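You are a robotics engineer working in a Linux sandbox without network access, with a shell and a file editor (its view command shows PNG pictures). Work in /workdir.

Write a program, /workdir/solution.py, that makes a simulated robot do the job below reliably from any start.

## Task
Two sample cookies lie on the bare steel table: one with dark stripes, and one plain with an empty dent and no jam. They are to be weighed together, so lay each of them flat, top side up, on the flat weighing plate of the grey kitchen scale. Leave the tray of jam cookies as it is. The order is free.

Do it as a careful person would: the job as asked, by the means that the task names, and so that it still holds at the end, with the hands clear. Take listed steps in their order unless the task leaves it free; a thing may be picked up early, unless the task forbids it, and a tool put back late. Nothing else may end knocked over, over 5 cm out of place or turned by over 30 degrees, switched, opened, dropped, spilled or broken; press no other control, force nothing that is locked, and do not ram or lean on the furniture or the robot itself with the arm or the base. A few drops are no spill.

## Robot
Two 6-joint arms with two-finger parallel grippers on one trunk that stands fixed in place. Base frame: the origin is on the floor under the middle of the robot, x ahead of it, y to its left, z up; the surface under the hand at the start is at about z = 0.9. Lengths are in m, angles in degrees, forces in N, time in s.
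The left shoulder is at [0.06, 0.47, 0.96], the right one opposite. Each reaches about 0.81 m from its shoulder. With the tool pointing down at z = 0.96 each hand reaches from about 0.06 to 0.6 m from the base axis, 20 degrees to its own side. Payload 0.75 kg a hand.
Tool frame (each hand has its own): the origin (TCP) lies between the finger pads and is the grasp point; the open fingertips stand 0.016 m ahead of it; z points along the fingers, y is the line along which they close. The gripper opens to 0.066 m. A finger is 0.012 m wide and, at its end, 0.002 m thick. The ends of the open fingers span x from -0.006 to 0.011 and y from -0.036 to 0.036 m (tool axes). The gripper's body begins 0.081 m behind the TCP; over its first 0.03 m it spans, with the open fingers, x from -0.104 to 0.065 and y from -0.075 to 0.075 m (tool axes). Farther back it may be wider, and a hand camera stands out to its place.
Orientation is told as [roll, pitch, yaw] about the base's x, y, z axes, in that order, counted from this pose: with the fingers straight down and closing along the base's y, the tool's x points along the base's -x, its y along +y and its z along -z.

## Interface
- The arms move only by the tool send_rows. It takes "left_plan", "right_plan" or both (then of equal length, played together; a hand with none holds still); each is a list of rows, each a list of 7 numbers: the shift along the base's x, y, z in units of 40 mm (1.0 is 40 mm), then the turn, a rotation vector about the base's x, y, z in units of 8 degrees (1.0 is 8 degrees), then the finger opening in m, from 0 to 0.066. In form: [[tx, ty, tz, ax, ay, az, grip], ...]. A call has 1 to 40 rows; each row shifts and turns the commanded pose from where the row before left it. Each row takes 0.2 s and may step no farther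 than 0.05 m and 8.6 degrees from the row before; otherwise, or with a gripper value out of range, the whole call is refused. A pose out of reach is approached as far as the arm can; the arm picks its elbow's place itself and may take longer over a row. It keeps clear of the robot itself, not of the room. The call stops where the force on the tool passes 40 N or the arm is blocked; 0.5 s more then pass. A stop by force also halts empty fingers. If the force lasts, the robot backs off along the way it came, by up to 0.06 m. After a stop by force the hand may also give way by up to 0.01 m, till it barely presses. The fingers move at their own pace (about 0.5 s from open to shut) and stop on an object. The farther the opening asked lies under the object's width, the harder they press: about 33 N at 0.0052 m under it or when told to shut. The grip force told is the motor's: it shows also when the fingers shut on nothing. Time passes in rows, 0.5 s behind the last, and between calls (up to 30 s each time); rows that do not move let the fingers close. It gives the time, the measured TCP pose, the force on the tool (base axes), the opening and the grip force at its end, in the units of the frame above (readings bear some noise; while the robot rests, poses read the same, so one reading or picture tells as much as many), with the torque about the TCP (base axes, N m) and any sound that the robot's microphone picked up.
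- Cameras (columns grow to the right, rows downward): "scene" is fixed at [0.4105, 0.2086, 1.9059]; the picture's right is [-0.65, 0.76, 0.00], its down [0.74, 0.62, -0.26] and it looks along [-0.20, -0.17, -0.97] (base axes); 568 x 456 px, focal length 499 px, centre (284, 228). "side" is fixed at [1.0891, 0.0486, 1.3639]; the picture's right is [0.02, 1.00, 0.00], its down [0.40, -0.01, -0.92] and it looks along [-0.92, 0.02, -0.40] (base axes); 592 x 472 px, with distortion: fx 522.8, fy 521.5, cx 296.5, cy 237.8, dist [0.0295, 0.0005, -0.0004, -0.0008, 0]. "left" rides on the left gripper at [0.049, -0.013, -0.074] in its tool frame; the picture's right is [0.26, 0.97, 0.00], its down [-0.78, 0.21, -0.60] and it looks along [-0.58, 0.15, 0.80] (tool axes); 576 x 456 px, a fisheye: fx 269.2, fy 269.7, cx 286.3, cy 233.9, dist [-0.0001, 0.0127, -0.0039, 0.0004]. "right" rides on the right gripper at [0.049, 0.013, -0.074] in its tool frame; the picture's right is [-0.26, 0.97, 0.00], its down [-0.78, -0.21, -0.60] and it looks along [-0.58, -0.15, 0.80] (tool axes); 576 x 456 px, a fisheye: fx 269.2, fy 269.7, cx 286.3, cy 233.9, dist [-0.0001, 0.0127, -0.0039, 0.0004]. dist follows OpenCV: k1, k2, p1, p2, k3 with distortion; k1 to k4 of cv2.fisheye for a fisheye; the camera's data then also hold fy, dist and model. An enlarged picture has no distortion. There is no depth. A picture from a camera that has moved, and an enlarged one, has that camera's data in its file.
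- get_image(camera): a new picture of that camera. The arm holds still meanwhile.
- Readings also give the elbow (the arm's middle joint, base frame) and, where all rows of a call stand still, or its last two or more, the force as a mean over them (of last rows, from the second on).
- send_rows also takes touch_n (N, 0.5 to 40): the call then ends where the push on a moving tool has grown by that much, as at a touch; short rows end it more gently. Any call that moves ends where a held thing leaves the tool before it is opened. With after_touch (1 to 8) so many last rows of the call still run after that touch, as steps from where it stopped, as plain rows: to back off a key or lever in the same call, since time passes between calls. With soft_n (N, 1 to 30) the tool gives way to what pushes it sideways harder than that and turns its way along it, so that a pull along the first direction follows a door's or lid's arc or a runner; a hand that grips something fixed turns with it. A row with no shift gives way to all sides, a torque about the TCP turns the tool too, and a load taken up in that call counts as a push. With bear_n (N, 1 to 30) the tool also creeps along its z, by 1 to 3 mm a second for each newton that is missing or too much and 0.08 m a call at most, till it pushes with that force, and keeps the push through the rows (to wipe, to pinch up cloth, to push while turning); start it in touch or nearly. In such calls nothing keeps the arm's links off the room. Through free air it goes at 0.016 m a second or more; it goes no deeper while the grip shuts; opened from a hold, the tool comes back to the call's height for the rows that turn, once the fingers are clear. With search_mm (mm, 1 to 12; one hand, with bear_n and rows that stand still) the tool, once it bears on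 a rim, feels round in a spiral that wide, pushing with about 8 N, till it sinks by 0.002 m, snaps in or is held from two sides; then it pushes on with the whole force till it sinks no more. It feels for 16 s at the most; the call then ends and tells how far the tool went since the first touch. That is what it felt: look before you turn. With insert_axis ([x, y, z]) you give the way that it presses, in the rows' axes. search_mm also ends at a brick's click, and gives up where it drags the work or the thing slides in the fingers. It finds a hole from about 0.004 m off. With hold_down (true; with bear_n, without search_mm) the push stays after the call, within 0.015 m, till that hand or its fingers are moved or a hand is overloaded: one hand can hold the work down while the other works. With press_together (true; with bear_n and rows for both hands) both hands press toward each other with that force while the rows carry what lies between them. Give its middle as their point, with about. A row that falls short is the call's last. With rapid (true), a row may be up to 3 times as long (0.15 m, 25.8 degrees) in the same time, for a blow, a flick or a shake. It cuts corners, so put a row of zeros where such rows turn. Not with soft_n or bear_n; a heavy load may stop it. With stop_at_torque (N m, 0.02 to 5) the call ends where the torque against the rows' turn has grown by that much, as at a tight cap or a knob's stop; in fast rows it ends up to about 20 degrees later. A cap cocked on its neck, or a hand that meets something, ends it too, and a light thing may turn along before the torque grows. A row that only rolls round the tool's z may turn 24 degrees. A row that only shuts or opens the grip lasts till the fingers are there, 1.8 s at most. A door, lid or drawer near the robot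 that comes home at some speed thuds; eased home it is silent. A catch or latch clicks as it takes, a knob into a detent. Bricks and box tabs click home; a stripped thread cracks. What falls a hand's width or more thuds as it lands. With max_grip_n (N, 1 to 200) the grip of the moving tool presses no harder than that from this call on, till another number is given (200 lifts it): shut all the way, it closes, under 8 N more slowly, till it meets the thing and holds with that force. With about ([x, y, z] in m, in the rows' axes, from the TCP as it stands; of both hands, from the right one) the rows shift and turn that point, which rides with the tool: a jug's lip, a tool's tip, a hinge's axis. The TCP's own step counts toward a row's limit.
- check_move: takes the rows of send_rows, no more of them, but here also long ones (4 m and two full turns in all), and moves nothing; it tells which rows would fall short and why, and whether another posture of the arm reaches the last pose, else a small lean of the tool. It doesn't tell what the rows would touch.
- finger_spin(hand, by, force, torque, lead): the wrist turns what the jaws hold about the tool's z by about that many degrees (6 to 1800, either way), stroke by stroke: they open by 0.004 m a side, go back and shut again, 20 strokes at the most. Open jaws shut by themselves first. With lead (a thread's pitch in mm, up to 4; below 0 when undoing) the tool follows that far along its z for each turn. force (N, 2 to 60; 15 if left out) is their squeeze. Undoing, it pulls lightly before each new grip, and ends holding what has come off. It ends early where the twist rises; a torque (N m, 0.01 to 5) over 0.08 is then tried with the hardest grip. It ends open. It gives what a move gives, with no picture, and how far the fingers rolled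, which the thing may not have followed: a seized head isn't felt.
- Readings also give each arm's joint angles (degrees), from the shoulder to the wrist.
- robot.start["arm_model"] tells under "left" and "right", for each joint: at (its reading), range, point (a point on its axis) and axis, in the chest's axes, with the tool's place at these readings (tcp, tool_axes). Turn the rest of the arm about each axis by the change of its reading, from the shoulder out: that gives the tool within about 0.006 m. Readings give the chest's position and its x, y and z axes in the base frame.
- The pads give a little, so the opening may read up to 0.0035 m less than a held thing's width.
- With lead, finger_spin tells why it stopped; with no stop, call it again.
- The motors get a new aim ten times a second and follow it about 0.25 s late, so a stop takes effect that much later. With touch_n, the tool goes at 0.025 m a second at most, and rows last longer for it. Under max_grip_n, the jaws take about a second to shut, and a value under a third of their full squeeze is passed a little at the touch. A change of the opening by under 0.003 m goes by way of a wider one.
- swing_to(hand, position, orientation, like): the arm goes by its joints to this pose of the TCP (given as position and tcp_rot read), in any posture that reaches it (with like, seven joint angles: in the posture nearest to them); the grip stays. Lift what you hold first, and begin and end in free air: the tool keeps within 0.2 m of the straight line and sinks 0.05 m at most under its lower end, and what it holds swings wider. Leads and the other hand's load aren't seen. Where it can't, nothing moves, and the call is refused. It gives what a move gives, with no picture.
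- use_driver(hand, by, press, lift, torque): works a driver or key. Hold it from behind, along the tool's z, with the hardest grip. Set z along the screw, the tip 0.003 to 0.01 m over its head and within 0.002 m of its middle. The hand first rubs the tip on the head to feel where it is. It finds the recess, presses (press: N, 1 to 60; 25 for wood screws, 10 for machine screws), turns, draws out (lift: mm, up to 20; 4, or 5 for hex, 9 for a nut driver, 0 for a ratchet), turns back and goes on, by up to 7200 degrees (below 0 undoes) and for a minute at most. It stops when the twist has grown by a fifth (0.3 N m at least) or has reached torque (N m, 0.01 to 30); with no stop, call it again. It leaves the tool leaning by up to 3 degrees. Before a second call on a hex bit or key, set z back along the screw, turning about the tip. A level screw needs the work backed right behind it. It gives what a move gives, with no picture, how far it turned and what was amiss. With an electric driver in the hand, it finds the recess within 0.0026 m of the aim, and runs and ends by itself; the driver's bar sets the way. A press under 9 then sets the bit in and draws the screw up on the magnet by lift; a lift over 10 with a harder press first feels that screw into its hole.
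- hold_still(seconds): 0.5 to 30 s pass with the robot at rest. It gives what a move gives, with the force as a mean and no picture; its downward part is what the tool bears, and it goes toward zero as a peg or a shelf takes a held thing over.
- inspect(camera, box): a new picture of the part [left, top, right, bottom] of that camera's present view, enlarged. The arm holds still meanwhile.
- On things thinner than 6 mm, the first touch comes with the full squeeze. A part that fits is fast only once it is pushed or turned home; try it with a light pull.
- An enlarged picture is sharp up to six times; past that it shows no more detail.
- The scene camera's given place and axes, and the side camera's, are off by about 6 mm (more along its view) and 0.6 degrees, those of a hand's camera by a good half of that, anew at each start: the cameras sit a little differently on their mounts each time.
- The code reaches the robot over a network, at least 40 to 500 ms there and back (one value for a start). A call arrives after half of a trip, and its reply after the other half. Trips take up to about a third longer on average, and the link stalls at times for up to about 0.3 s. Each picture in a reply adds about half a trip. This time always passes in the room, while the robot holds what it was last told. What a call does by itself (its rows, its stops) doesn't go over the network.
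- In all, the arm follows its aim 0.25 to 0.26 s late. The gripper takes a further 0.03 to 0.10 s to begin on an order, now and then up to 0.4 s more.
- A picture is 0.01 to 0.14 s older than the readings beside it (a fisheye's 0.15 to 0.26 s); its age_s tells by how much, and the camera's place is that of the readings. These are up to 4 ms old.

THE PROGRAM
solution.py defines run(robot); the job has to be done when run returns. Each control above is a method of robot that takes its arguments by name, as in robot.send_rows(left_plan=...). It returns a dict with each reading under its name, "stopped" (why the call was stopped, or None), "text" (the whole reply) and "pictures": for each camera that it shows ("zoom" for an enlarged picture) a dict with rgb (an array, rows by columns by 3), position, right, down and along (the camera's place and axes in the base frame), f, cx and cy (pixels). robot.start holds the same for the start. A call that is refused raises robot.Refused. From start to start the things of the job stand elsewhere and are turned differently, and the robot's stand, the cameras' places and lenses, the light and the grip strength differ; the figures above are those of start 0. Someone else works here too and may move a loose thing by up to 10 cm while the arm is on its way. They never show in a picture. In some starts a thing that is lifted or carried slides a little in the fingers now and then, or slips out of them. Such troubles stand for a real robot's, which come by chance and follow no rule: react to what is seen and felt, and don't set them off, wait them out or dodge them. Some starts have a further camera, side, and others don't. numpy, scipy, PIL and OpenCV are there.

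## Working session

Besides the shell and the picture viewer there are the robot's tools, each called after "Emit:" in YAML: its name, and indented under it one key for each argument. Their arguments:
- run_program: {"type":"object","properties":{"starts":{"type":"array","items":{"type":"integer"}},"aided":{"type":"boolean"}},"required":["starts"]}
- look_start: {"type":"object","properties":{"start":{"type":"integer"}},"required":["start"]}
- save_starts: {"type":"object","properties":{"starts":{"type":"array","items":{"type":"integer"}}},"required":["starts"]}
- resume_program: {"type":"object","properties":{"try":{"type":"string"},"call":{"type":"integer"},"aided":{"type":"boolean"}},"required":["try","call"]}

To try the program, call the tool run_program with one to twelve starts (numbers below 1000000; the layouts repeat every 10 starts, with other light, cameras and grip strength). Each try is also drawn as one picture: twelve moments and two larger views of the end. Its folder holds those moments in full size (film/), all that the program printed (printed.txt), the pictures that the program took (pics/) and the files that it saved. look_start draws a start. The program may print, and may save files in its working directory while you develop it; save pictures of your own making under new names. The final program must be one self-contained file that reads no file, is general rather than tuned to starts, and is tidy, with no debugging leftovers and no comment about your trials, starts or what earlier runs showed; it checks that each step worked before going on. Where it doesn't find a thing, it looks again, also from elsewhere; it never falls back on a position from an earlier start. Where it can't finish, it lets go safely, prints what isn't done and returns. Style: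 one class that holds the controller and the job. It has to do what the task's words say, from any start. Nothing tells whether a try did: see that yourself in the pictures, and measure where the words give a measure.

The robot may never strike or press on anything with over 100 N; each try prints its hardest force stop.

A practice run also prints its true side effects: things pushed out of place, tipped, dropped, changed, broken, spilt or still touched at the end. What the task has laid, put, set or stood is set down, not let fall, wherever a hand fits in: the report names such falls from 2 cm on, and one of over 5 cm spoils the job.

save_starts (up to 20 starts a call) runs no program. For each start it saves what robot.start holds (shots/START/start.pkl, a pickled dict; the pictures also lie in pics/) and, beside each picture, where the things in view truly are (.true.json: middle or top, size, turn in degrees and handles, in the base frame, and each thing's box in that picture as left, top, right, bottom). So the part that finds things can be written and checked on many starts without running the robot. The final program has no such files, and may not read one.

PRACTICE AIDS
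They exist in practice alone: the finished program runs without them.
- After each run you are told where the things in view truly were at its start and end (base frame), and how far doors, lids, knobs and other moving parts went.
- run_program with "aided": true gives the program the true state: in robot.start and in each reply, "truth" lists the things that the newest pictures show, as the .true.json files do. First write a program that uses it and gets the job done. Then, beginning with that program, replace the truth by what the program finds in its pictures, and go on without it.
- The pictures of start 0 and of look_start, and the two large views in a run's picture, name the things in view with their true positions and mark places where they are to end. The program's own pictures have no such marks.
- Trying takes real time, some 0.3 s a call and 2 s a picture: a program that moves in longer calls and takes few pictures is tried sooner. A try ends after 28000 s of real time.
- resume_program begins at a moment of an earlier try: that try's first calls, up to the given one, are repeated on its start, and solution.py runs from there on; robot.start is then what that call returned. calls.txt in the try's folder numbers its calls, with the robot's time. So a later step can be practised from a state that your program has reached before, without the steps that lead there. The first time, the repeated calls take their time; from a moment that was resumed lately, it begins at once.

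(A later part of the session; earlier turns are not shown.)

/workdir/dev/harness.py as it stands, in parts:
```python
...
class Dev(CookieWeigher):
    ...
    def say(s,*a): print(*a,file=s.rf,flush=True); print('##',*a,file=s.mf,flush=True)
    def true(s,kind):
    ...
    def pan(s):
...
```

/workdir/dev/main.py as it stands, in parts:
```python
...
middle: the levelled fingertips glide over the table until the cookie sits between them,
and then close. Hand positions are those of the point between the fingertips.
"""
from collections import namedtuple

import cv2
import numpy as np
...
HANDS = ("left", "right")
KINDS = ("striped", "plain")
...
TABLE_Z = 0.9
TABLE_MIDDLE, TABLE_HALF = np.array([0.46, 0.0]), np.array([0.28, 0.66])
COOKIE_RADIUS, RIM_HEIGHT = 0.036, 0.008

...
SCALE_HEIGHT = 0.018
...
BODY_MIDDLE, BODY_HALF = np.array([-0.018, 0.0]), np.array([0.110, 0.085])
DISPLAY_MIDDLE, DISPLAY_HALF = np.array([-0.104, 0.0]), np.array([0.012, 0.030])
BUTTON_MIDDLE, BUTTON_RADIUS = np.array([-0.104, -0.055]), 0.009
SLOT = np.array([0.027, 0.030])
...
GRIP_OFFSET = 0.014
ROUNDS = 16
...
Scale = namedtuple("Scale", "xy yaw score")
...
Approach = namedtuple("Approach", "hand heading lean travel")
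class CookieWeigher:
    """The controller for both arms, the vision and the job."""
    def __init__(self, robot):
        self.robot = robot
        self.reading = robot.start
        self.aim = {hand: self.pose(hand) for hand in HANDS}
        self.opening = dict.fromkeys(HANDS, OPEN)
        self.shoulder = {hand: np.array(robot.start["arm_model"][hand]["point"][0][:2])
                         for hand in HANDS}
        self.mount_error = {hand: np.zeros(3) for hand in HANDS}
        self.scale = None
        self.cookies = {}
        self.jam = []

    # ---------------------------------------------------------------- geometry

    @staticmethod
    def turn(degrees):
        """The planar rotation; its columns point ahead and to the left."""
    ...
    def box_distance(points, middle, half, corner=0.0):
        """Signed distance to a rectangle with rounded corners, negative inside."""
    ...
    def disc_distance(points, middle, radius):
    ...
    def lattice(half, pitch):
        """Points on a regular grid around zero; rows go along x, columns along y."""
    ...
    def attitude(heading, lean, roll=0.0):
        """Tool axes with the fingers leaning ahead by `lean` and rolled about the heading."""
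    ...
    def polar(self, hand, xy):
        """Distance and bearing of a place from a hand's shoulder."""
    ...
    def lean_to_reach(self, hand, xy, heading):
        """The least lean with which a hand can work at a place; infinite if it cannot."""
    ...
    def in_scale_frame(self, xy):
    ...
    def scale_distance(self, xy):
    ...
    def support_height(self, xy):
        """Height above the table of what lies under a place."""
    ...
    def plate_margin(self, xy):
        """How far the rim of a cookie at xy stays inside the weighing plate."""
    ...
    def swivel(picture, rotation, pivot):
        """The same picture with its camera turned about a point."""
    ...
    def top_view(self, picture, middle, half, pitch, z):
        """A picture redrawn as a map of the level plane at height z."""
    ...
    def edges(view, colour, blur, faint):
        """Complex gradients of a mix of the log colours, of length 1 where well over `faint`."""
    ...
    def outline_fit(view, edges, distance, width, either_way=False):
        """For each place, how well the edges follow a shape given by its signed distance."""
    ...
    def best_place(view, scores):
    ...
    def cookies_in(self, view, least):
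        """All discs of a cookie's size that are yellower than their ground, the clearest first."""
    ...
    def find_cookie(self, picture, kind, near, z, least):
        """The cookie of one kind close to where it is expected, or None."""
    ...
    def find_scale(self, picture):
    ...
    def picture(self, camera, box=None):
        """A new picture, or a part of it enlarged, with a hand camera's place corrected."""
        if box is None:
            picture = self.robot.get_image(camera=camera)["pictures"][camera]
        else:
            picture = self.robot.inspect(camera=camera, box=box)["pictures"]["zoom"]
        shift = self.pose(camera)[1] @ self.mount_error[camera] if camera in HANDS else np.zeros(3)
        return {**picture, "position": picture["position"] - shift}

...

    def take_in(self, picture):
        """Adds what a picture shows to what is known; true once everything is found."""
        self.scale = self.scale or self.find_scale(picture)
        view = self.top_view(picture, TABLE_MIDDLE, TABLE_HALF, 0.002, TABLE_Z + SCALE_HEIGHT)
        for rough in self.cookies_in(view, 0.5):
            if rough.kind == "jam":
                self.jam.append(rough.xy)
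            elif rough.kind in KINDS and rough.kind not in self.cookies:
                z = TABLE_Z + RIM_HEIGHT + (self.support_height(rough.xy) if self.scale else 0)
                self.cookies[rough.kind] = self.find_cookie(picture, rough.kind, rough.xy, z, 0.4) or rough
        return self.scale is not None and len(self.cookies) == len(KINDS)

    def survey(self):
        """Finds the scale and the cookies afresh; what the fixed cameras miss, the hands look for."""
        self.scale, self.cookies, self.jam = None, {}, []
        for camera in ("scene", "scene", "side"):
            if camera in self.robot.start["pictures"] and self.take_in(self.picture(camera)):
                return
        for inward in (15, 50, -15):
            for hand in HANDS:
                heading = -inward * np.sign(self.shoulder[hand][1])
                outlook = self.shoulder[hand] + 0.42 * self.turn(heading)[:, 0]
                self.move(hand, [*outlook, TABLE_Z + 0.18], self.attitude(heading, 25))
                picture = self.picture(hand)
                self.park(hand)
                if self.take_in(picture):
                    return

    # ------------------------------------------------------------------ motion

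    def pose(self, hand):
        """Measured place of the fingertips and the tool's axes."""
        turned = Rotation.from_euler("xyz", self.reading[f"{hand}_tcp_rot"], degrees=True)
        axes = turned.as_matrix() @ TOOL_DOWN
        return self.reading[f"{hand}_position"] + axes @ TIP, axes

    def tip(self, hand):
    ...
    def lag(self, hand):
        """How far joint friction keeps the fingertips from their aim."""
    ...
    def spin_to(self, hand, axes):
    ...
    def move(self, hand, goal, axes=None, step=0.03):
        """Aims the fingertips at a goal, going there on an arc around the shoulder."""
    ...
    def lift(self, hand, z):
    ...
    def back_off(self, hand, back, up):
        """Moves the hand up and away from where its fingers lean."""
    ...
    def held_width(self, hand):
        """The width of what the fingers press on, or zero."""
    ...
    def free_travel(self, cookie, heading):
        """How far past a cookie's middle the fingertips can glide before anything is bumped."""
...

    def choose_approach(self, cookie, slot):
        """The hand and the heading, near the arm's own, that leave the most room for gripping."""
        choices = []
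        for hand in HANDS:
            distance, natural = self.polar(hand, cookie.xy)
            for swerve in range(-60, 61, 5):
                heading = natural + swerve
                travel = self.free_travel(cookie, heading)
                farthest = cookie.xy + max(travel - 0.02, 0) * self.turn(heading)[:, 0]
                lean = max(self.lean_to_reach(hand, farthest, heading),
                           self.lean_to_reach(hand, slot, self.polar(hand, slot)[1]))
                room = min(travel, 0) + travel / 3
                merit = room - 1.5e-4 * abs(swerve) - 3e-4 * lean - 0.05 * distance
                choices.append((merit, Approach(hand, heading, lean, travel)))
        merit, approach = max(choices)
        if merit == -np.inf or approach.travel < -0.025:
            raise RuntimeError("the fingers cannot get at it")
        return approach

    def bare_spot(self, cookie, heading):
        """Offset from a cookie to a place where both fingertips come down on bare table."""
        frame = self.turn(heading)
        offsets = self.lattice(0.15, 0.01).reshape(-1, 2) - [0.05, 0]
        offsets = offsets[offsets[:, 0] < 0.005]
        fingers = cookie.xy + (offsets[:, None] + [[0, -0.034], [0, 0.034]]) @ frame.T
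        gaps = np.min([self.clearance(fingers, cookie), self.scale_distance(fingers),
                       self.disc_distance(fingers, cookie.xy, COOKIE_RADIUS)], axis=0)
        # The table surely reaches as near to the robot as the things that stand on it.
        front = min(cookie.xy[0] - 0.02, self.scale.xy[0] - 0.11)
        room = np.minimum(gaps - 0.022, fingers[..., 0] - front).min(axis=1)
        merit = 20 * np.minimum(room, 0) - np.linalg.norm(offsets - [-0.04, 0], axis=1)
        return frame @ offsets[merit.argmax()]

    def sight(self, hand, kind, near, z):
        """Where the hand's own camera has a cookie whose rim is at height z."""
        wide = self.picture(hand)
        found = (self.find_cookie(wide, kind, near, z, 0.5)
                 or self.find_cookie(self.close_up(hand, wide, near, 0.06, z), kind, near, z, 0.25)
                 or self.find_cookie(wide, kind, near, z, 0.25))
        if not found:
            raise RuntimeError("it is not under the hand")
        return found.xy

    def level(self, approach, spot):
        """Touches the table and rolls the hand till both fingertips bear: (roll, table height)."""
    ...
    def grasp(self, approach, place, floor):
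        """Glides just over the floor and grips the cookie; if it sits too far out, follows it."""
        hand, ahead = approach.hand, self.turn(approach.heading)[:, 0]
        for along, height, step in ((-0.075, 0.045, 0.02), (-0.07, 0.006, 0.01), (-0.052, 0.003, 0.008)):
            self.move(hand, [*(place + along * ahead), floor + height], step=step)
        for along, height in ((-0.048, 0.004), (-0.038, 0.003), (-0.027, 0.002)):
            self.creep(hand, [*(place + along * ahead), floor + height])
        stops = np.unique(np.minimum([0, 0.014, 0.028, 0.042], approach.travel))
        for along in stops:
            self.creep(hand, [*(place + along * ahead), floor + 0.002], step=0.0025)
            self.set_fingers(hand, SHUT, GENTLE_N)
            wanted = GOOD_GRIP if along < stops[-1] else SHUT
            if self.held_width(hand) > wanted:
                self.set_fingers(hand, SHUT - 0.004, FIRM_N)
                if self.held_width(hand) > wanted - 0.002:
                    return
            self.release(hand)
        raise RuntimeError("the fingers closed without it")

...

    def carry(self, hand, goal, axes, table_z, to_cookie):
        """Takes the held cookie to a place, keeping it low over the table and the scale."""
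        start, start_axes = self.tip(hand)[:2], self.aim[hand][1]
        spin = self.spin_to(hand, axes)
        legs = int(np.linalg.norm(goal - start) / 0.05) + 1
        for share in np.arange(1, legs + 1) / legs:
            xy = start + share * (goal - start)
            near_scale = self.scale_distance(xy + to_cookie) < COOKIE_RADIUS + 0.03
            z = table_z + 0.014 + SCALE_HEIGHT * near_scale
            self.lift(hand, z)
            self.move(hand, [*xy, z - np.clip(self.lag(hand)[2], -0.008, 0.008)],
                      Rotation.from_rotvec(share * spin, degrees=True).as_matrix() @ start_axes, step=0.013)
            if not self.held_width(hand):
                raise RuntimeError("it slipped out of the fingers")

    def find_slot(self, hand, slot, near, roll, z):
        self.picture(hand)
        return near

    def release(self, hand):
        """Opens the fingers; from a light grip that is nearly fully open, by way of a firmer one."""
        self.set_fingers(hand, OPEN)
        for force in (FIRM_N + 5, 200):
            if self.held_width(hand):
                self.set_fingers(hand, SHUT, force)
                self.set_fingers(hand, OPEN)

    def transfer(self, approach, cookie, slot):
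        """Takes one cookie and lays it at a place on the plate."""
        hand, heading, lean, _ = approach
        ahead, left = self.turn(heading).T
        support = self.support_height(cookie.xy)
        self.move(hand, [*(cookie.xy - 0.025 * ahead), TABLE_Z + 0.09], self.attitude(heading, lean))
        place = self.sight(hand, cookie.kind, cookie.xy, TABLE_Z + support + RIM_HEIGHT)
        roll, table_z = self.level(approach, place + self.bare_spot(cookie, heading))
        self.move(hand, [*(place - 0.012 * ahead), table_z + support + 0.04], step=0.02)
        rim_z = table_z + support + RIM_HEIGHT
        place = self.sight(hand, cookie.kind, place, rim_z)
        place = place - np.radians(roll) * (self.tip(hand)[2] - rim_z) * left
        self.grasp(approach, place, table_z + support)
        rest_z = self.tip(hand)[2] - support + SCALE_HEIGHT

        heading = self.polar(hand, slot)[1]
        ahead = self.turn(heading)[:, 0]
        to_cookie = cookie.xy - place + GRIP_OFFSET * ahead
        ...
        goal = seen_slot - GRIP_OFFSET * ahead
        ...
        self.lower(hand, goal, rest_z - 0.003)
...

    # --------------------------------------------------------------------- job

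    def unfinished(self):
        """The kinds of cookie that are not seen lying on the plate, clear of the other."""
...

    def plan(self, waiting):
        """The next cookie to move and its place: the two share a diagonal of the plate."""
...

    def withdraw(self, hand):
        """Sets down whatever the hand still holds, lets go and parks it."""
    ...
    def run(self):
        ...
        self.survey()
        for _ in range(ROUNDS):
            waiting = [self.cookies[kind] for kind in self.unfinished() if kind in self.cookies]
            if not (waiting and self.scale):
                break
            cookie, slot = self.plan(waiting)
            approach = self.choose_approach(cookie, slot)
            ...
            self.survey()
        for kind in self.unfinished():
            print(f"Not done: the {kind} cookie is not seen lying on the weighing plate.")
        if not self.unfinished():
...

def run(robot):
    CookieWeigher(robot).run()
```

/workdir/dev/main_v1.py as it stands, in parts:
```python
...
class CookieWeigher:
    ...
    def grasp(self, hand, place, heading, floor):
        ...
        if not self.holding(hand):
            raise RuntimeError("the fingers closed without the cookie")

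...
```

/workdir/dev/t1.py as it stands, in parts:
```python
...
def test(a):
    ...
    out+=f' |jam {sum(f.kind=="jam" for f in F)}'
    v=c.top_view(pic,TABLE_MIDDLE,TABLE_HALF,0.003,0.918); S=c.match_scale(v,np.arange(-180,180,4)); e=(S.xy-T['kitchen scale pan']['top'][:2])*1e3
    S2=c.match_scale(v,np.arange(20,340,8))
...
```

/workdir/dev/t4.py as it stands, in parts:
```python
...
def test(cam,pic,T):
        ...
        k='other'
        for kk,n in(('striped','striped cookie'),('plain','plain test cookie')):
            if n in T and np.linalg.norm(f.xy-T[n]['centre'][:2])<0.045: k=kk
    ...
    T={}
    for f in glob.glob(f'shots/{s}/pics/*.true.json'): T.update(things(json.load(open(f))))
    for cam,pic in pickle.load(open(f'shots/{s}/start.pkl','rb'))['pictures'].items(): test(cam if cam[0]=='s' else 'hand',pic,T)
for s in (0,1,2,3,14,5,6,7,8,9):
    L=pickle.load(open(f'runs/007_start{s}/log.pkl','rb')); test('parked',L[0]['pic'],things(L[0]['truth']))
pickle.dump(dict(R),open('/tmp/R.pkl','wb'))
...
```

View /workdir/dev/v_a1.png

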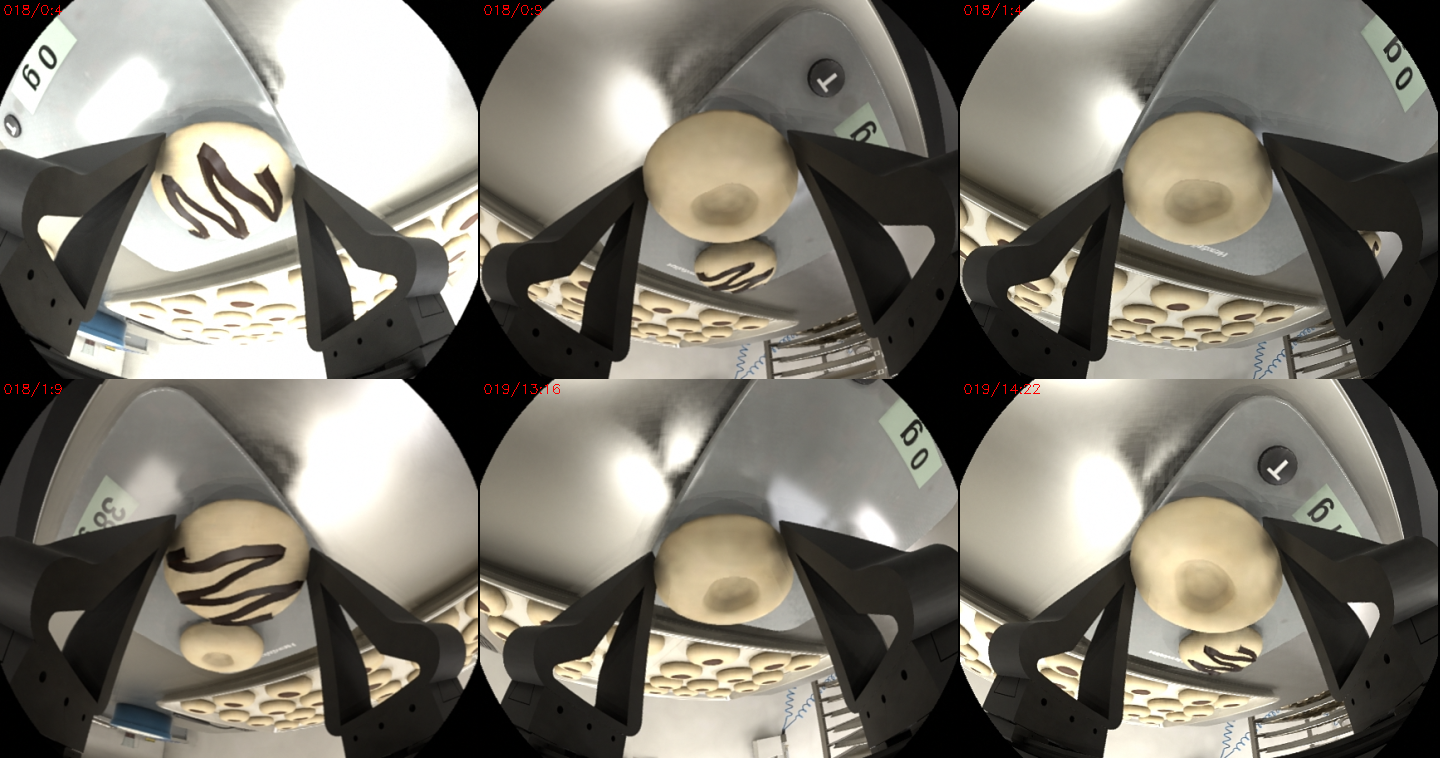

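```bash
cd /workdir && cat > dev/t5.py <<'EOF'
import pickle,glob,sys,time; sys.path.insert(0,'dev')
from main import *
NAME={'plain':'plain test cookie','striped':'striped cookie'}
mm=lambda v:'('+','.join(f'{x*1e3:5.1f}' for x in np.atleast_1d(v))+')'
W=CookieWeigher.__new__(CookieWeigher)
def fit(W,pic,h,near_scale,yaw0,roll,z,pitches,wts):
    tip,axes=W.pose(h); left=axes[:,1]*[1,1,0]; left/=np.linalg.norm(left); ahead=np.cross(left,[0,0,1]); F=[[] for _ in wts]
    for p in pitches:
        R=Rotation.from_rotvec(p*left-roll*ahead,degrees=True).as_matrix()
        v=W.top_view(W.swivel(pic,R,tip),near_scale,0.15,0.0015,z)
        shade=W.edges(v,[0,1,0],0.001,8); green=W.edges(v,[-.5,1,-.5],0.001,8)
        win=np.linalg.norm(v.grid-near_scale,axis=-1)<0.02
        for yaw in yaw0+np.arange(-4.5,4.6,1.5):
            local=W.lattice(0.14,v.pitch)@W.turn(yaw)
            S=[W.outline_fit(v,e,d,v.pitch,w) for e,d,w in ((shade,W.box_distance(local,BODY_MIDDLE,BODY_HALF,0.02),True),(green,-W.box_distance(local,DISPLAY_MIDDLE,DISPLAY_HALF),False),(shade,W.disc_distance(local,BUTTON_MIDDLE,BUTTON_RADIUS),False))]
            for f,w in zip(F,wts):
                s=sum(a*b for a,b in zip(S,w))*win; f.append((s.max(),p,yaw,W.best_place(v,s)))
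    return [max(f,key=lambda a:a[0]) for f in F]
E=[]
for r in sorted(glob.glob(sys.argv[1])):
    L,_=pickle.load(open(r+'/log.pkl','rb'))
    for i,e in enumerate(L):
        if e['tag'] and e['tag'][0]=='held' and e['cam'] in HANDS:
            _,h,kind,slot,near,roll,z,sc=e['tag']; sc=Scale(*sc); W.reading=e['read']; tip,axes=W.pose(h)
            pic={**e['pic'],'position':e['pic']['position']-axes@e['mount'][h]}
            left=axes[:2,1]/np.linalg.norm(axes[:2,1]); F=np.array([[left[1],-left[0]],left]).T
            t=np.array(e['truth'][NAME[kind]]['centre']); pan=np.array(e['truth']['kitchen scale pan']['top'])
            loc=(slot-sc.xy)@W.turn(sc.yaw)
            want=tip[:2]+GRIP_OFFSET*F[:,0]+loc-(t[:2]-pan[:2])
            t0=time.time(); res=fit(W,pic,h,sc.xy+near-slot,sc.yaw,roll,z,np.arange(-6,6.1,2),[(1,0,0),(1,.3,.1)])
            errs=[(near-want)@F]+[(xy+W.turn(yaw)@loc-want)@F for s,p,yaw,xy in res]
            c=W.find_cookie(pic,kind,tip[:2]+GRIP_OFFSET*F[:,0],tip[2]+RIM_HEIGHT-0.002,0.2); off=(c.xy-tip[:2])@F-[GRIP_OFFSET,0] if c else np.zeros(2)
            errs+=[errs[0]-off,errs[2]-off]; E.append(errs)
            print(r[5:],h[0],'dead',mm(errs[0]),*[f'| {s:.2f} p{p:2.0f} y{yaw:4.1f} {mm(er)}' for (s,p,yaw,xy),er in zip(res,errs[1:])],'off',mm(off),f'{c.score if c else 0:.2f}',e['read'][h+'_width'])
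E=np.array(E)*1e3; print(E.mean(0).round(1).tolist(),E.std(0).round(1).tolist(),time.time()-t0)
EOF
python3 dev/t5.py 'runs/01[89]_*'
```

```text
018_start0 l dead (  6.0, -5.4) | 0.40 p 0 y-3.0 ( 15.5,  4.2) | 0.43 p 0 y 0.0 ( 11.3, -0.1) off ( -0.7, -0.7) 0.59 0.0621
018_start0 r dead (  0.4, -2.7) | 0.37 p 4 y 2.2 ( -2.9,  6.6) | 0.50 p 4 y 0.8 ( -1.9,  6.5) off ( -3.1, -0.8) 0.68 0.0647
018_start1 r dead (  3.1,  2.7) | 0.40 p 2 y 3.0 (  5.0,  0.4) | 0.42 p 2 y 0.0 (  3.2,  4.8) off ( -1.4,  0.1) 0.62 0.0648
018_start1 l dead (  2.0,  0.5) | 0.44 p 0 y-3.8 ( 14.9,  7.9) | 0.51 p 0 y-2.2 (  6.7, -2.0) off (  3.6, -0.1) 0.59 0.0627
018_start2 l dead (  0.2, -0.5) | 0.44 p 0 y-4.5 ( 15.2,  8.7) | 0.60 p 2 y 1.5 (  0.2,  0.5) off ( -0.0, -1.4) 0.65 0.0647
018_start2 r dead ( -1.7,  3.9) | 0.39 p 0 y-3.0 (-10.7,  0.7) | 0.55 p-2 y 0.0 (  0.2,  1.5) off ( -2.8,  0.3) 0.72 0.0645
018_start3 l dead ( -1.3, -2.5) | 0.40 p 0 y-3.8 ( 12.5,  6.1) | 0.52 p 2 y 2.2 ( -3.4,  0.6) off (  0.7,  0.7) 0.64 0.065
018_start3 r dead (  4.1, -3.7) | 0.45 p 0 y 2.2 (  0.4,  1.9) | 0.64 p 0 y 2.2 (  1.3,  0.7) off (  2.1, -0.9) 0.76 0.0628
019_start13 r dead (  3.3, -5.1) | 0.35 p 4 y 3.8 (  8.5, -7.4) | 0.52 p 0 y 2.2 (  4.5,  0.1) off (  2.1, -0.8) 0.55 0.0602
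019_start13 l dead (  3.2, -3.8) | 0.45 p 4 y-0.8 ( 10.1,  4.2) | 0.49 p 4 y 2.2 (  2.3, -7.0) off ( -0.0, -0.0) 0.63 0.0644
019_start14 l dead ( -0.1, -4.5) | 0.37 p-2 y-3.8 (  6.5,  4.7) | 0.54 p-2 y-3.8 (  0.8, -2.2) off ( -2.2,  0.5) 0.65 0.0645
019_start14 r dead ( -4.0,  2.4) | 0.34 p 0 y 5.2 ( -8.6, 10.7) | 0.48 p-4 y 5.2 ( -0.4, -3.7) off ( -1.6, -1.1) 0.59 0.0636
019_start23 r dead (  2.3, -5.3) | 0.39 p 6 y 4.5 ( 16.1, -7.8) | 0.42 p 0 y 1.5 (  4.6,  4.1) off ( 11.3, -1.6) 0.61 0.0623
019_start23 l dead (  0.0, -3.1) | 0.36 p 0 y-4.5 ( 17.4,  8.8) | 0.49 p 2 y 1.5 ( -0.1, -1.9) off (  1.5, -1.3) 0.74 0.0645
019_start5 l dead (  1.3,  4.0) | 0.38 p 4 y-4.5 ( 16.5, 10.7) | 0.38 p 6 y 1.5 (  0.1,  1.9) off ( -1.9,  3.6) 0.51 0.0646
019_start5 r dead ( -5.4,  4.4) | 0.34 p 2 y-0.8 ( -4.5,  4.2) | 0.53 p 2 y-0.8 ( -3.5,  3.0) off ( -3.2,  2.6) 0.51 0.0627
019_start6 l dead (  3.9,  0.9) | 0.40 p 2 y-3.0 ( 11.9,  7.9) | 0.54 p 4 y 3.0 ( -3.4, -0.9) off ( -2.1, -0.9) 0.57 0.0646
019_start6 r dead ( -5.4,  3.9) | 0.39 p-6 y 3.8 (  3.8,  6.8) | 0.51 p-4 y-3.8 (  1.5,  0.5) off ( -1.2,  1.6) 0.74 0.0645
019_start7 r dead (  0.4,  2.3) | 0.45 p-2 y 1.5 (  7.6, -0.4) | 0.68 p-2 y 1.5 (  6.7,  0.7) off (  1.4, -0.1) 0.79 0.0631
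019_start7 l dead (  1.4, -1.3) | 0.46 p-4 y-4.5 ( 14.4,  7.1) | 0.48 p-4 y-4.5 ( 14.4,  7.1) off ( -0.6, -0.8) 0.78 0.0633
019_start7 r dead (  0.2,  1.0) | 0.27 p-4 y 1.5 ( -6.0, 12.3) | 0.43 p-2 y 0.0 ( -1.5, -1.8) off ( -2.2, -0.2) 0.68 0.0643
019_start8 l dead ( -5.5, -4.5) | 0.43 p-6 y-4.5 (  4.8, -0.5) | 0.71 p-6 y-4.5 (  3.9, -1.6) off (  0.1, -1.4) 0.73 0.0644
019_start8 r dead (  4.0, -1.3) | 0.40 p 4 y 3.0 (  2.6,  8.6) | 0.57 p 4 y 3.0 (  3.4,  7.4) off (  0.4,  2.8) 0.66 0.0637
019_start9 r dead ( -1.1,  0.0) | 0.35 p 4 y 5.2 ( 17.0, -6.2) | 0.37 p 4 y 5.2 ( 13.8, -9.4) off ( -1.4, -0.0) 0.68 0.0628
019_start9 l dead ( -2.0, -1.8) | 0.45 p-2 y-4.5 (  6.1,  6.4) | 0.56 p 0 y-4.5 ( -5.0,  0.0) off ( -0.6, -0.8) 0.68 0.0647
[[0.4, -0.8], [7.0, 4.3], [2.4, 0.4], [0.5, -0.8], [2.5, 0.4]] [[3.1, 3.2], [8.3, 5.4], [5.0, 3.9], [3.5, 2.7], [5.1, 3.8]] 1.797729730606079
```

```bash
cd /workdir && cat > dev/t6.py <<'EOF'
import pickle,glob,sys,json,time,collections; sys.path.insert(0,'dev')
from main import *
c=CookieWeigher.__new__(CookieWeigher)
def jams(view):
    blob=c.disc_distance(c.lattice(0.026,view.pitch),0,0.016)
    sc=np.minimum(c.outline_fit(view,c.edges(view,[0,1,0],0.002,40),blob,0.003),c.outline_fit(view,c.edges(view,[-1,1,0],0.002,8),blob,0.003))
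    pk=(sc>0.3)&(sc==ndimage.maximum_filter(sc,int(0.06/view.pitch))); return view.grid[pk],sc[pk]
for s in range(0,60,3):
    T=[]
    for f in glob.glob(f'shots/{s}/pics/*.true.json'):
        t=json.load(open(f)); T+=t['things'] if isinstance(t,dict) else t
    pan=np.array(next(t for t in T if t['name']=='kitchen scale pan')['top'][:2])
    pic=pickle.load(open(f'shots/{s}/start.pkl','rb'))['pictures']['scene']
    xy,sc=jams(c.top_view(pic,TABLE_MIDDLE,TABLE_HALF,0.002,0.918)); rel=xy-pan
    on=(rel[:,0]>0.16)&(abs(rel[:,1])<0.3)
    print(s,'tray',on.sum(),np.percentile(sc[on],[0,25,50,100]).round(2) if on.any() else '','false',np.sort(sc[~on])[::-1][:3].round(2))
EOF
python3 dev/t6.py
```

```text
0 tray 9 [0.4  0.55 0.62 0.73] false []
3 tray 6 [0.7  0.73 0.75 0.77] false [0.36 0.34]
6 tray 7 [0.44 0.73 0.77 0.81] false [0.31]
9 tray 5 [0.45 0.7  0.73 0.76] false []
12 tray 5 [0.38 0.7  0.71 0.76] false []
15 tray 6 [0.63 0.67 0.7  0.72] false []
18 tray 6 [0.52 0.66 0.69 0.74] false []
21 tray 10 [0.61 0.65 0.7  0.76] false []
24 tray 0  false [0.35]
27 tray 0  false []
30 tray 11 [0.6  0.68 0.68 0.79] false []
33 tray 6 [0.66 0.68 0.7  0.76] false [0.31]
36 tray 7 [0.47 0.64 0.7  0.74] false []
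39 tray 6 [0.53 0.63 0.68 0.73] false [0.35 0.34]
42 tray 6 [0.65 0.67 0.69 0.73] false []
45 tray 6 [0.62 0.64 0.67 0.74] false [0.36]
48 tray 3 [0.68 0.69 0.7  0.75] false [0.31]
51 tray 12 [0.63 0.69 0.75 0.83] false [0.3]
54 tray 12 [0.4  0.67 0.74 0.79] false [0.35]
57 tray 7 [0.4  0.65 0.71 0.73] false []
```

```bash
cd /workdir && python3 -c "
import pickle,cv2,numpy as np
ims=[pickle.load(open(f'shots/{s}/start.pkl','rb'))['pictures']['scene']['rgb'][...,::-1] for s in (24,27,26)]
ims=[cv2.resize(i,(470,378)) for i in ims]
cv2.imwrite('dev/v_a1.png',np.hstack(ims))"
```

```text
(no output)
```

View /workdir/dev/v_a1.png

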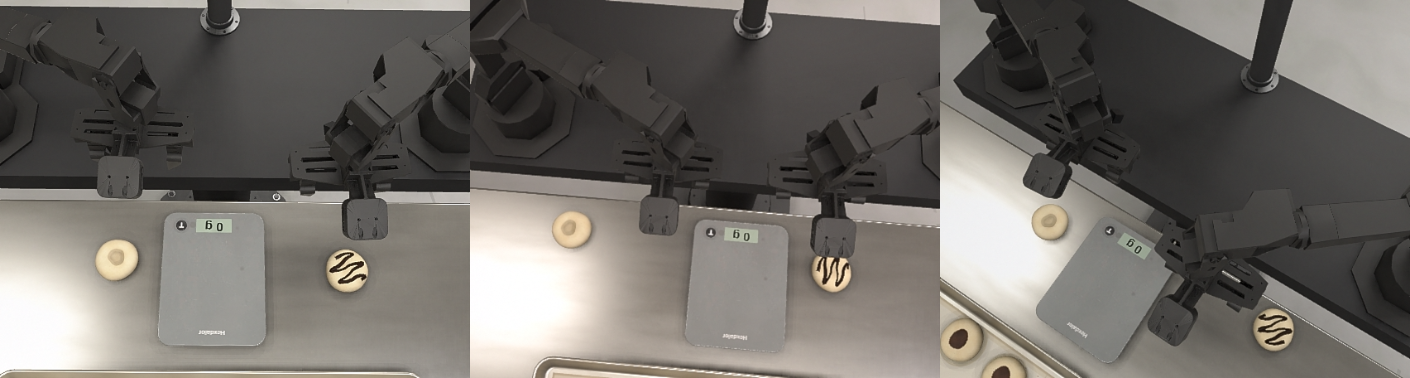

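```bash
cd /workdir && cp dev/main.py dev/main_v2.py && python3 - <<'EOF'
s=open('dev/main.py').read()
def swap(a,b,new):
    global s
    i=s.index(a); j=s.index(b,i); s=s[:i]+new+s[j:]
def rep(a,b):
    global s
    assert s.count(a)==1,a; s=s.replace(a,b)
rep('COOKIE_RADIUS, RIM_HEIGHT = 0.036, 0.008','COOKIE_RADIUS, COOKIE_HEIGHT, RIM_HEIGHT = 0.036, 0.020, 0.008')
rep('''        self.jam = []

    # ---''','''        self.jam = []
        self.out_of_scene = set()
        self.failures = []

    # ---''')
swap('    def take_in','    # ------------------------------------------------------------------ motion','''    def take_in(self, picture):
        """Adds what a picture shows from steeply above to what is known."""
        self.scale = self.scale or self.find_scale(picture)
        *foot, height = picture["position"] - np.array([0, 0, TABLE_Z])
        view = self.top_view(picture, TABLE_MIDDLE, TABLE_HALF, 0.002, TABLE_Z + SCALE_HEIGHT)
        found = [cookie for cookie in self.cookies_in(view, 0.5) if np.linalg.norm(cookie.xy - foot) < height]
        self.jam += [cookie.xy for cookie in found if cookie.kind == "jam"]
        for rough in found:
            on_tray = any(np.linalg.norm(rough.xy - xy) < 0.06 for xy in self.jam)
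            if rough.kind in KINDS and rough.kind not in self.cookies and not on_tray:
                z = TABLE_Z + RIM_HEIGHT + (self.support_height(rough.xy) if self.scale else 0)
                self.cookies[rough.kind] = self.find_cookie(picture, rough.kind, rough.xy, z, 0.4) or rough

    def all_found(self):
        return self.scale is not None and len(self.cookies) == len(KINDS)

    def look_out(self, hand, inward):
        """Searches the table with a hand's camera, the arm turned inward by an angle."""
        heading = -inward * np.sign(self.shoulder[hand][1])
        outlook = self.shoulder[hand] + 0.42 * self.turn(heading)[:, 0]
        self.move(hand, [*outlook, TABLE_Z + 0.18], self.attitude(heading, 25))
        self.take_in(self.picture(hand))

    def survey(self):
        """Finds the scale and the cookies afresh; what the scene camera misses, the hands look for."""
        self.scale, self.cookies, self.jam = None, {}, []
        for _ in range(2):
            if not self.all_found():
                self.take_in(self.picture("scene"))
        self.out_of_scene = set(KINDS) - set(self.cookies)
        for inward, hand in product((15, 50, -15), HANDS):
            if not self.all_found():
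                self.attempt(hand, self.look_out, inward)

''')
rep('from collections import namedtuple\n','from collections import namedtuple\nfrom itertools import permutations, product\n')
swap('    def choose_approach','    def bare_spot','''    def choose_approach(self, cookie, slot):
        """The hand and the heading, near the arm's own, that leave the most room; or None."""
        failed = [approach for xy, approach in self.failures if np.linalg.norm(xy - cookie.xy) < 0.01]
        choices = []
        for hand, swerve in product(HANDS, range(-60, 61, 5)):
            distance, bearing = self.polar(hand, cookie.xy)
            heading = bearing + swerve
            travel = self.free_travel(cookie, heading)
            lean = self.lean_to_reach(hand, cookie.xy + max(travel - 0.02, 0) * self.turn(heading)[:, 0], heading)
            lean = max(lean, self.lean_to_reach(hand, slot, self.polar(hand, slot)[1]) - 8)
            repeats = sum(each.hand == hand and abs(each.heading - heading) < 15 for each in failed)
            merit = (min(travel, 0) + travel / 3
                     - 1.5e-4 * abs(swerve) - 3e-4 * lean - 0.05 * distance - 0.004 * repeats)
            if np.isfinite(lean) and travel > -0.025:
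                choices.append((merit, Approach(hand, heading, lean, travel)))
        return max(choices)[1] if choices else None

''')
rep('''        for along, height, step in ((-0.075, 0.045, 0.02), (-0.07, 0.006, 0.01), (-0.052, 0.003, 0.008)):
            self.move(hand, [*(place + along * ahead), floor + height], step=step)
''','''        sag = np.clip(-self.lag(hand)[2], -0.002, 0.01)
        for along, height, step in ((-0.075, 0.045, 0.02), (-0.07, 0.008, 0.01), (-0.052, 0.005, 0.008)):
            self.move(hand, [*(place + along * ahead), floor + height + sag], step=step)
''')
swap('    def carry','    def release','''    def ground_height(self, cookie, xy):
        """Height of the highest thing under or close to a cookie that is carried at xy."""
        heights = [self.support_height(other.xy) + COOKIE_HEIGHT for other in self.cookies.values()
                   if other is not cookie and np.linalg.norm(other.xy - xy) < 2 * COOKIE_RADIUS]
        return max([SCALE_HEIGHT * (self.scale_distance(xy) < COOKIE_RADIUS + 0.02), *heights])

    def carry(self, hand, cookie, goal, axes, to_cookie, table_z):
        """Takes the held cookie to a place in short legs, keeping it low over what it passes."""
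        start, start_axes = self.aim[hand][0][:2], self.aim[hand][1]
        spin, sag = self.spin_to(hand, axes), -self.lag(hand)[2]
        legs = int(np.linalg.norm(goal - start) / 0.05) + 1
        for share in np.arange(1, legs + 1) / legs:
            last, xy = self.aim[hand][0][:2], start + share * (goal - start)
            z = table_z + 0.014 + max(self.ground_height(cookie, point + to_cookie)
                                      for point in np.linspace(last, xy, 5))
            self.lift(hand, z)
            # Friction holds the arm lower while it folds than while it stretches.
            folding = self.polar(hand, xy)[0] < self.polar(hand, last)[0]
            self.move(hand, [*xy, z + sag + 0.017 * folding],
                      Rotation.from_rotvec(share * spin, degrees=True).as_matrix() @ start_axes, step=0.013)
            if not self.held_width(hand):
                raise RuntimeError("the cookie slipped out of the fingers")
        return z + sag

''')
swap('    def transfer','    # --------------------------------------------------------------------- job','''    def take(self, approach, cookie):
        """Grips a cookie: (its place as the hand has it, the level roll, the table's height)."""
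        hand, heading, lean, _ = approach
        ahead, left = self.turn(heading).T
        support = self.support_height(cookie.xy)
        self.move(hand, [*(cookie.xy - 0.025 * ahead), TABLE_Z + 0.09], self.attitude(heading, lean))
        place = self.sight(hand, cookie.kind, cookie.xy, TABLE_Z + support + RIM_HEIGHT)
        roll, table_z = self.level(approach, place + self.bare_spot(cookie, heading))
        self.move(hand, [*(place - 0.012 * ahead), table_z + support + 0.04], step=0.02)
        rim_z = table_z + support + RIM_HEIGHT
        place = self.sight(hand, cookie.kind, place, rim_z)
        place = place - np.radians(roll) * (self.tip(hand)[2] - rim_z) * left
        self.grasp(approach, place, table_z + support)
        return place, roll, table_z

    def check_scale(self):
        self.picture("scene")

    def transfer(self, hand, approach, cookie, slot):
        """Takes one cookie and lays it at a place."""
        place, roll, table_z = self.take(approach, cookie)
        rest_z = self.tip(hand)[2] - self.support_height(cookie.xy) + self.support_height(slot)
        trail = self.lag(hand)[:2] @ self.turn(self.polar(hand, place)[1])
        to_scene = np.zeros(2) if cookie.kind in self.out_of_scene else cookie.xy - place
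        heading = self.polar(hand, slot)[1]
        frame = self.turn(heading)
        axes = self.attitude(heading, max(approach.lean, self.lean_to_reach(hand, slot, heading)), roll)
        to_cookie = to_scene + frame @ [GRIP_OFFSET, 0]
        goal = slot - to_cookie
        z = self.carry(hand, cookie, goal - frame @ [0.02, 0], axes, to_cookie, table_z)
        self.check_scale()
        self.move(hand, [*(goal - frame @ trail), z - 0.004], step=0.005)
        self.lower(hand, goal, rest_z - 0.003)
        self.release(hand)
        self.back_off(hand, 0.009, 0.02)
        self.back_off(hand, 0.006, 0.045)

''')
swap('    def plan','    def withdraw','''    def options(self):
        """The moves (cookie, place) that bring the job on, the best first."""
        waiting = [self.cookies[kind] for kind in self.unfinished() if kind in self.cookies]
        if not (waiting and self.scale):
            return
        for cookie in waiting:
            # Only from within the scene camera's view can a cookie be laid exactly.
            way, gap = self.scale.xy - cookie.xy, self.scale_distance(cookie.xy)
            if cookie.kind in self.out_of_scene and gap > 0.14:
                yield cookie, cookie.xy + way * (gap - 0.11) / np.linalg.norm(way)
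        frame = self.turn(self.scale.yaw)
        for laid in set(self.cookies) - set(self.unfinished()):
            places = self.scale.xy + self.lattice(0.04, 0.001).reshape(-1, 2) @ frame.T
            gaps = self.disc_distance(places, self.cookies[laid].xy, 2 * COOKIE_RADIUS)
            room = np.minimum(self.plate_margin(places), gaps + 0.002)
            if room.max() > 0.002:
                yield waiting[0], places[room.argmax()]

        def effort(choice):
            """The two share a diagonal of the plate, and the second need not pass over the first."""
            (first, *others), corner = choice
            hands = [min(HANDS, key=lambda hand: self.polar(hand, each.xy)[0]) for each in (first, *others)]
            reach, _ = self.polar(hands[0], self.scale.xy + corner)
            later_reach, bearing = self.polar(hands[-1], self.scale.xy - corner)
            crowding = sum(max(0.08 - np.linalg.norm(self.scale.xy + corner - each.xy), 0) for each in others)
            return (max(reach, later_reach) - corner @ self.turn(bearing)[:, 0]
                    + 50 * crowding - 20 * self.support_height(first.xy))

        corners = [frame @ (SLOT * signs) for signs in product((-1, 1), repeat=2)]
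        for (first, *_), corner in sorted(product(permutations(self.cookies.values()), corners), key=effort):
            if np.linalg.norm(self.scale.xy + corner - first.xy) > 0.006:
                yield first, self.scale.xy + corner

    def advance(self):
        """Tries the best move that a hand can make; false if none is left."""
        for cookie, slot in self.options():
            approach = self.choose_approach(cookie, slot)
            if approach:
                if not self.attempt(approach.hand, self.transfer, approach, cookie, slot):
                    self.failures.append((cookie.xy, approach))
                return True
        return False

    def attempt(self, hand, action, *details):
        """Runs one action of a hand, which ends parked in any case; true if all went well."""
        try:
            action(hand, *details)
            return True
        except (RuntimeError, self.robot.Refused) as trouble:
            print(f"The {hand} hand starts over: {trouble}")
            return False
        finally:
            self.withdraw(hand)

''')
swap('        for _ in range(ROUNDS):','        for kind in self.unfinished():\n            print','''        for _ in range(ROUNDS):
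            if not self.advance():
                break
            self.survey()
''')
rep('"it is not under the hand"','f"the {kind} cookie is not under the hand"')
rep('"the fingers closed without it"','"the fingers closed without the cookie"')
open('dev/main.py','w').write(s)

s=open('dev/harness.py').read()
swap('    def find_slot','def run(robot)','''    def check_scale(s):
        s.robot.tag=('held',s.h,s.c.kind,tuple(s.scale)); super().check_scale()
        if s.robot.truth:
            s.picture(s.h); s.say(f'  held z {s.true(s.c.kind)[2]} tilt',s.robot.truth[NAME[s.c.kind]]['tilt'],'w',s.reading[s.h+'_width'])
    def lower(s,h,xy,lowest):
        n=s.robot.n; super().lower(h,xy,lowest); s.say(f'  lower {s.robot.n-n} steps, off {mm((s.tip(h)[:2]-xy)@s.turn(s.polar(h,xy)[1]))} z {mm(s.tip(h)[2]-lowest-0.003)} Fz',s.reading[h+'_ft_force'][2])
    def transfer(s,h,a,c,slot):
        s.c=c; s.h=h
        try: super().transfer(h,a,c,slot); s.say('  laid for',mm(s.in_scale_frame(slot)))
        except Exception as e: s.say('  FAIL call',s.robot.n,c.kind,str(e)[:70]); raise
''')
open('dev/harness.py','w').write(s)
EOF
cat dev/main.py dev/harness.py > solution.py; python3 -m pyflakes dev/main.py 2>&1 | head
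```

```text
python3.13: No module named pyflakes
```

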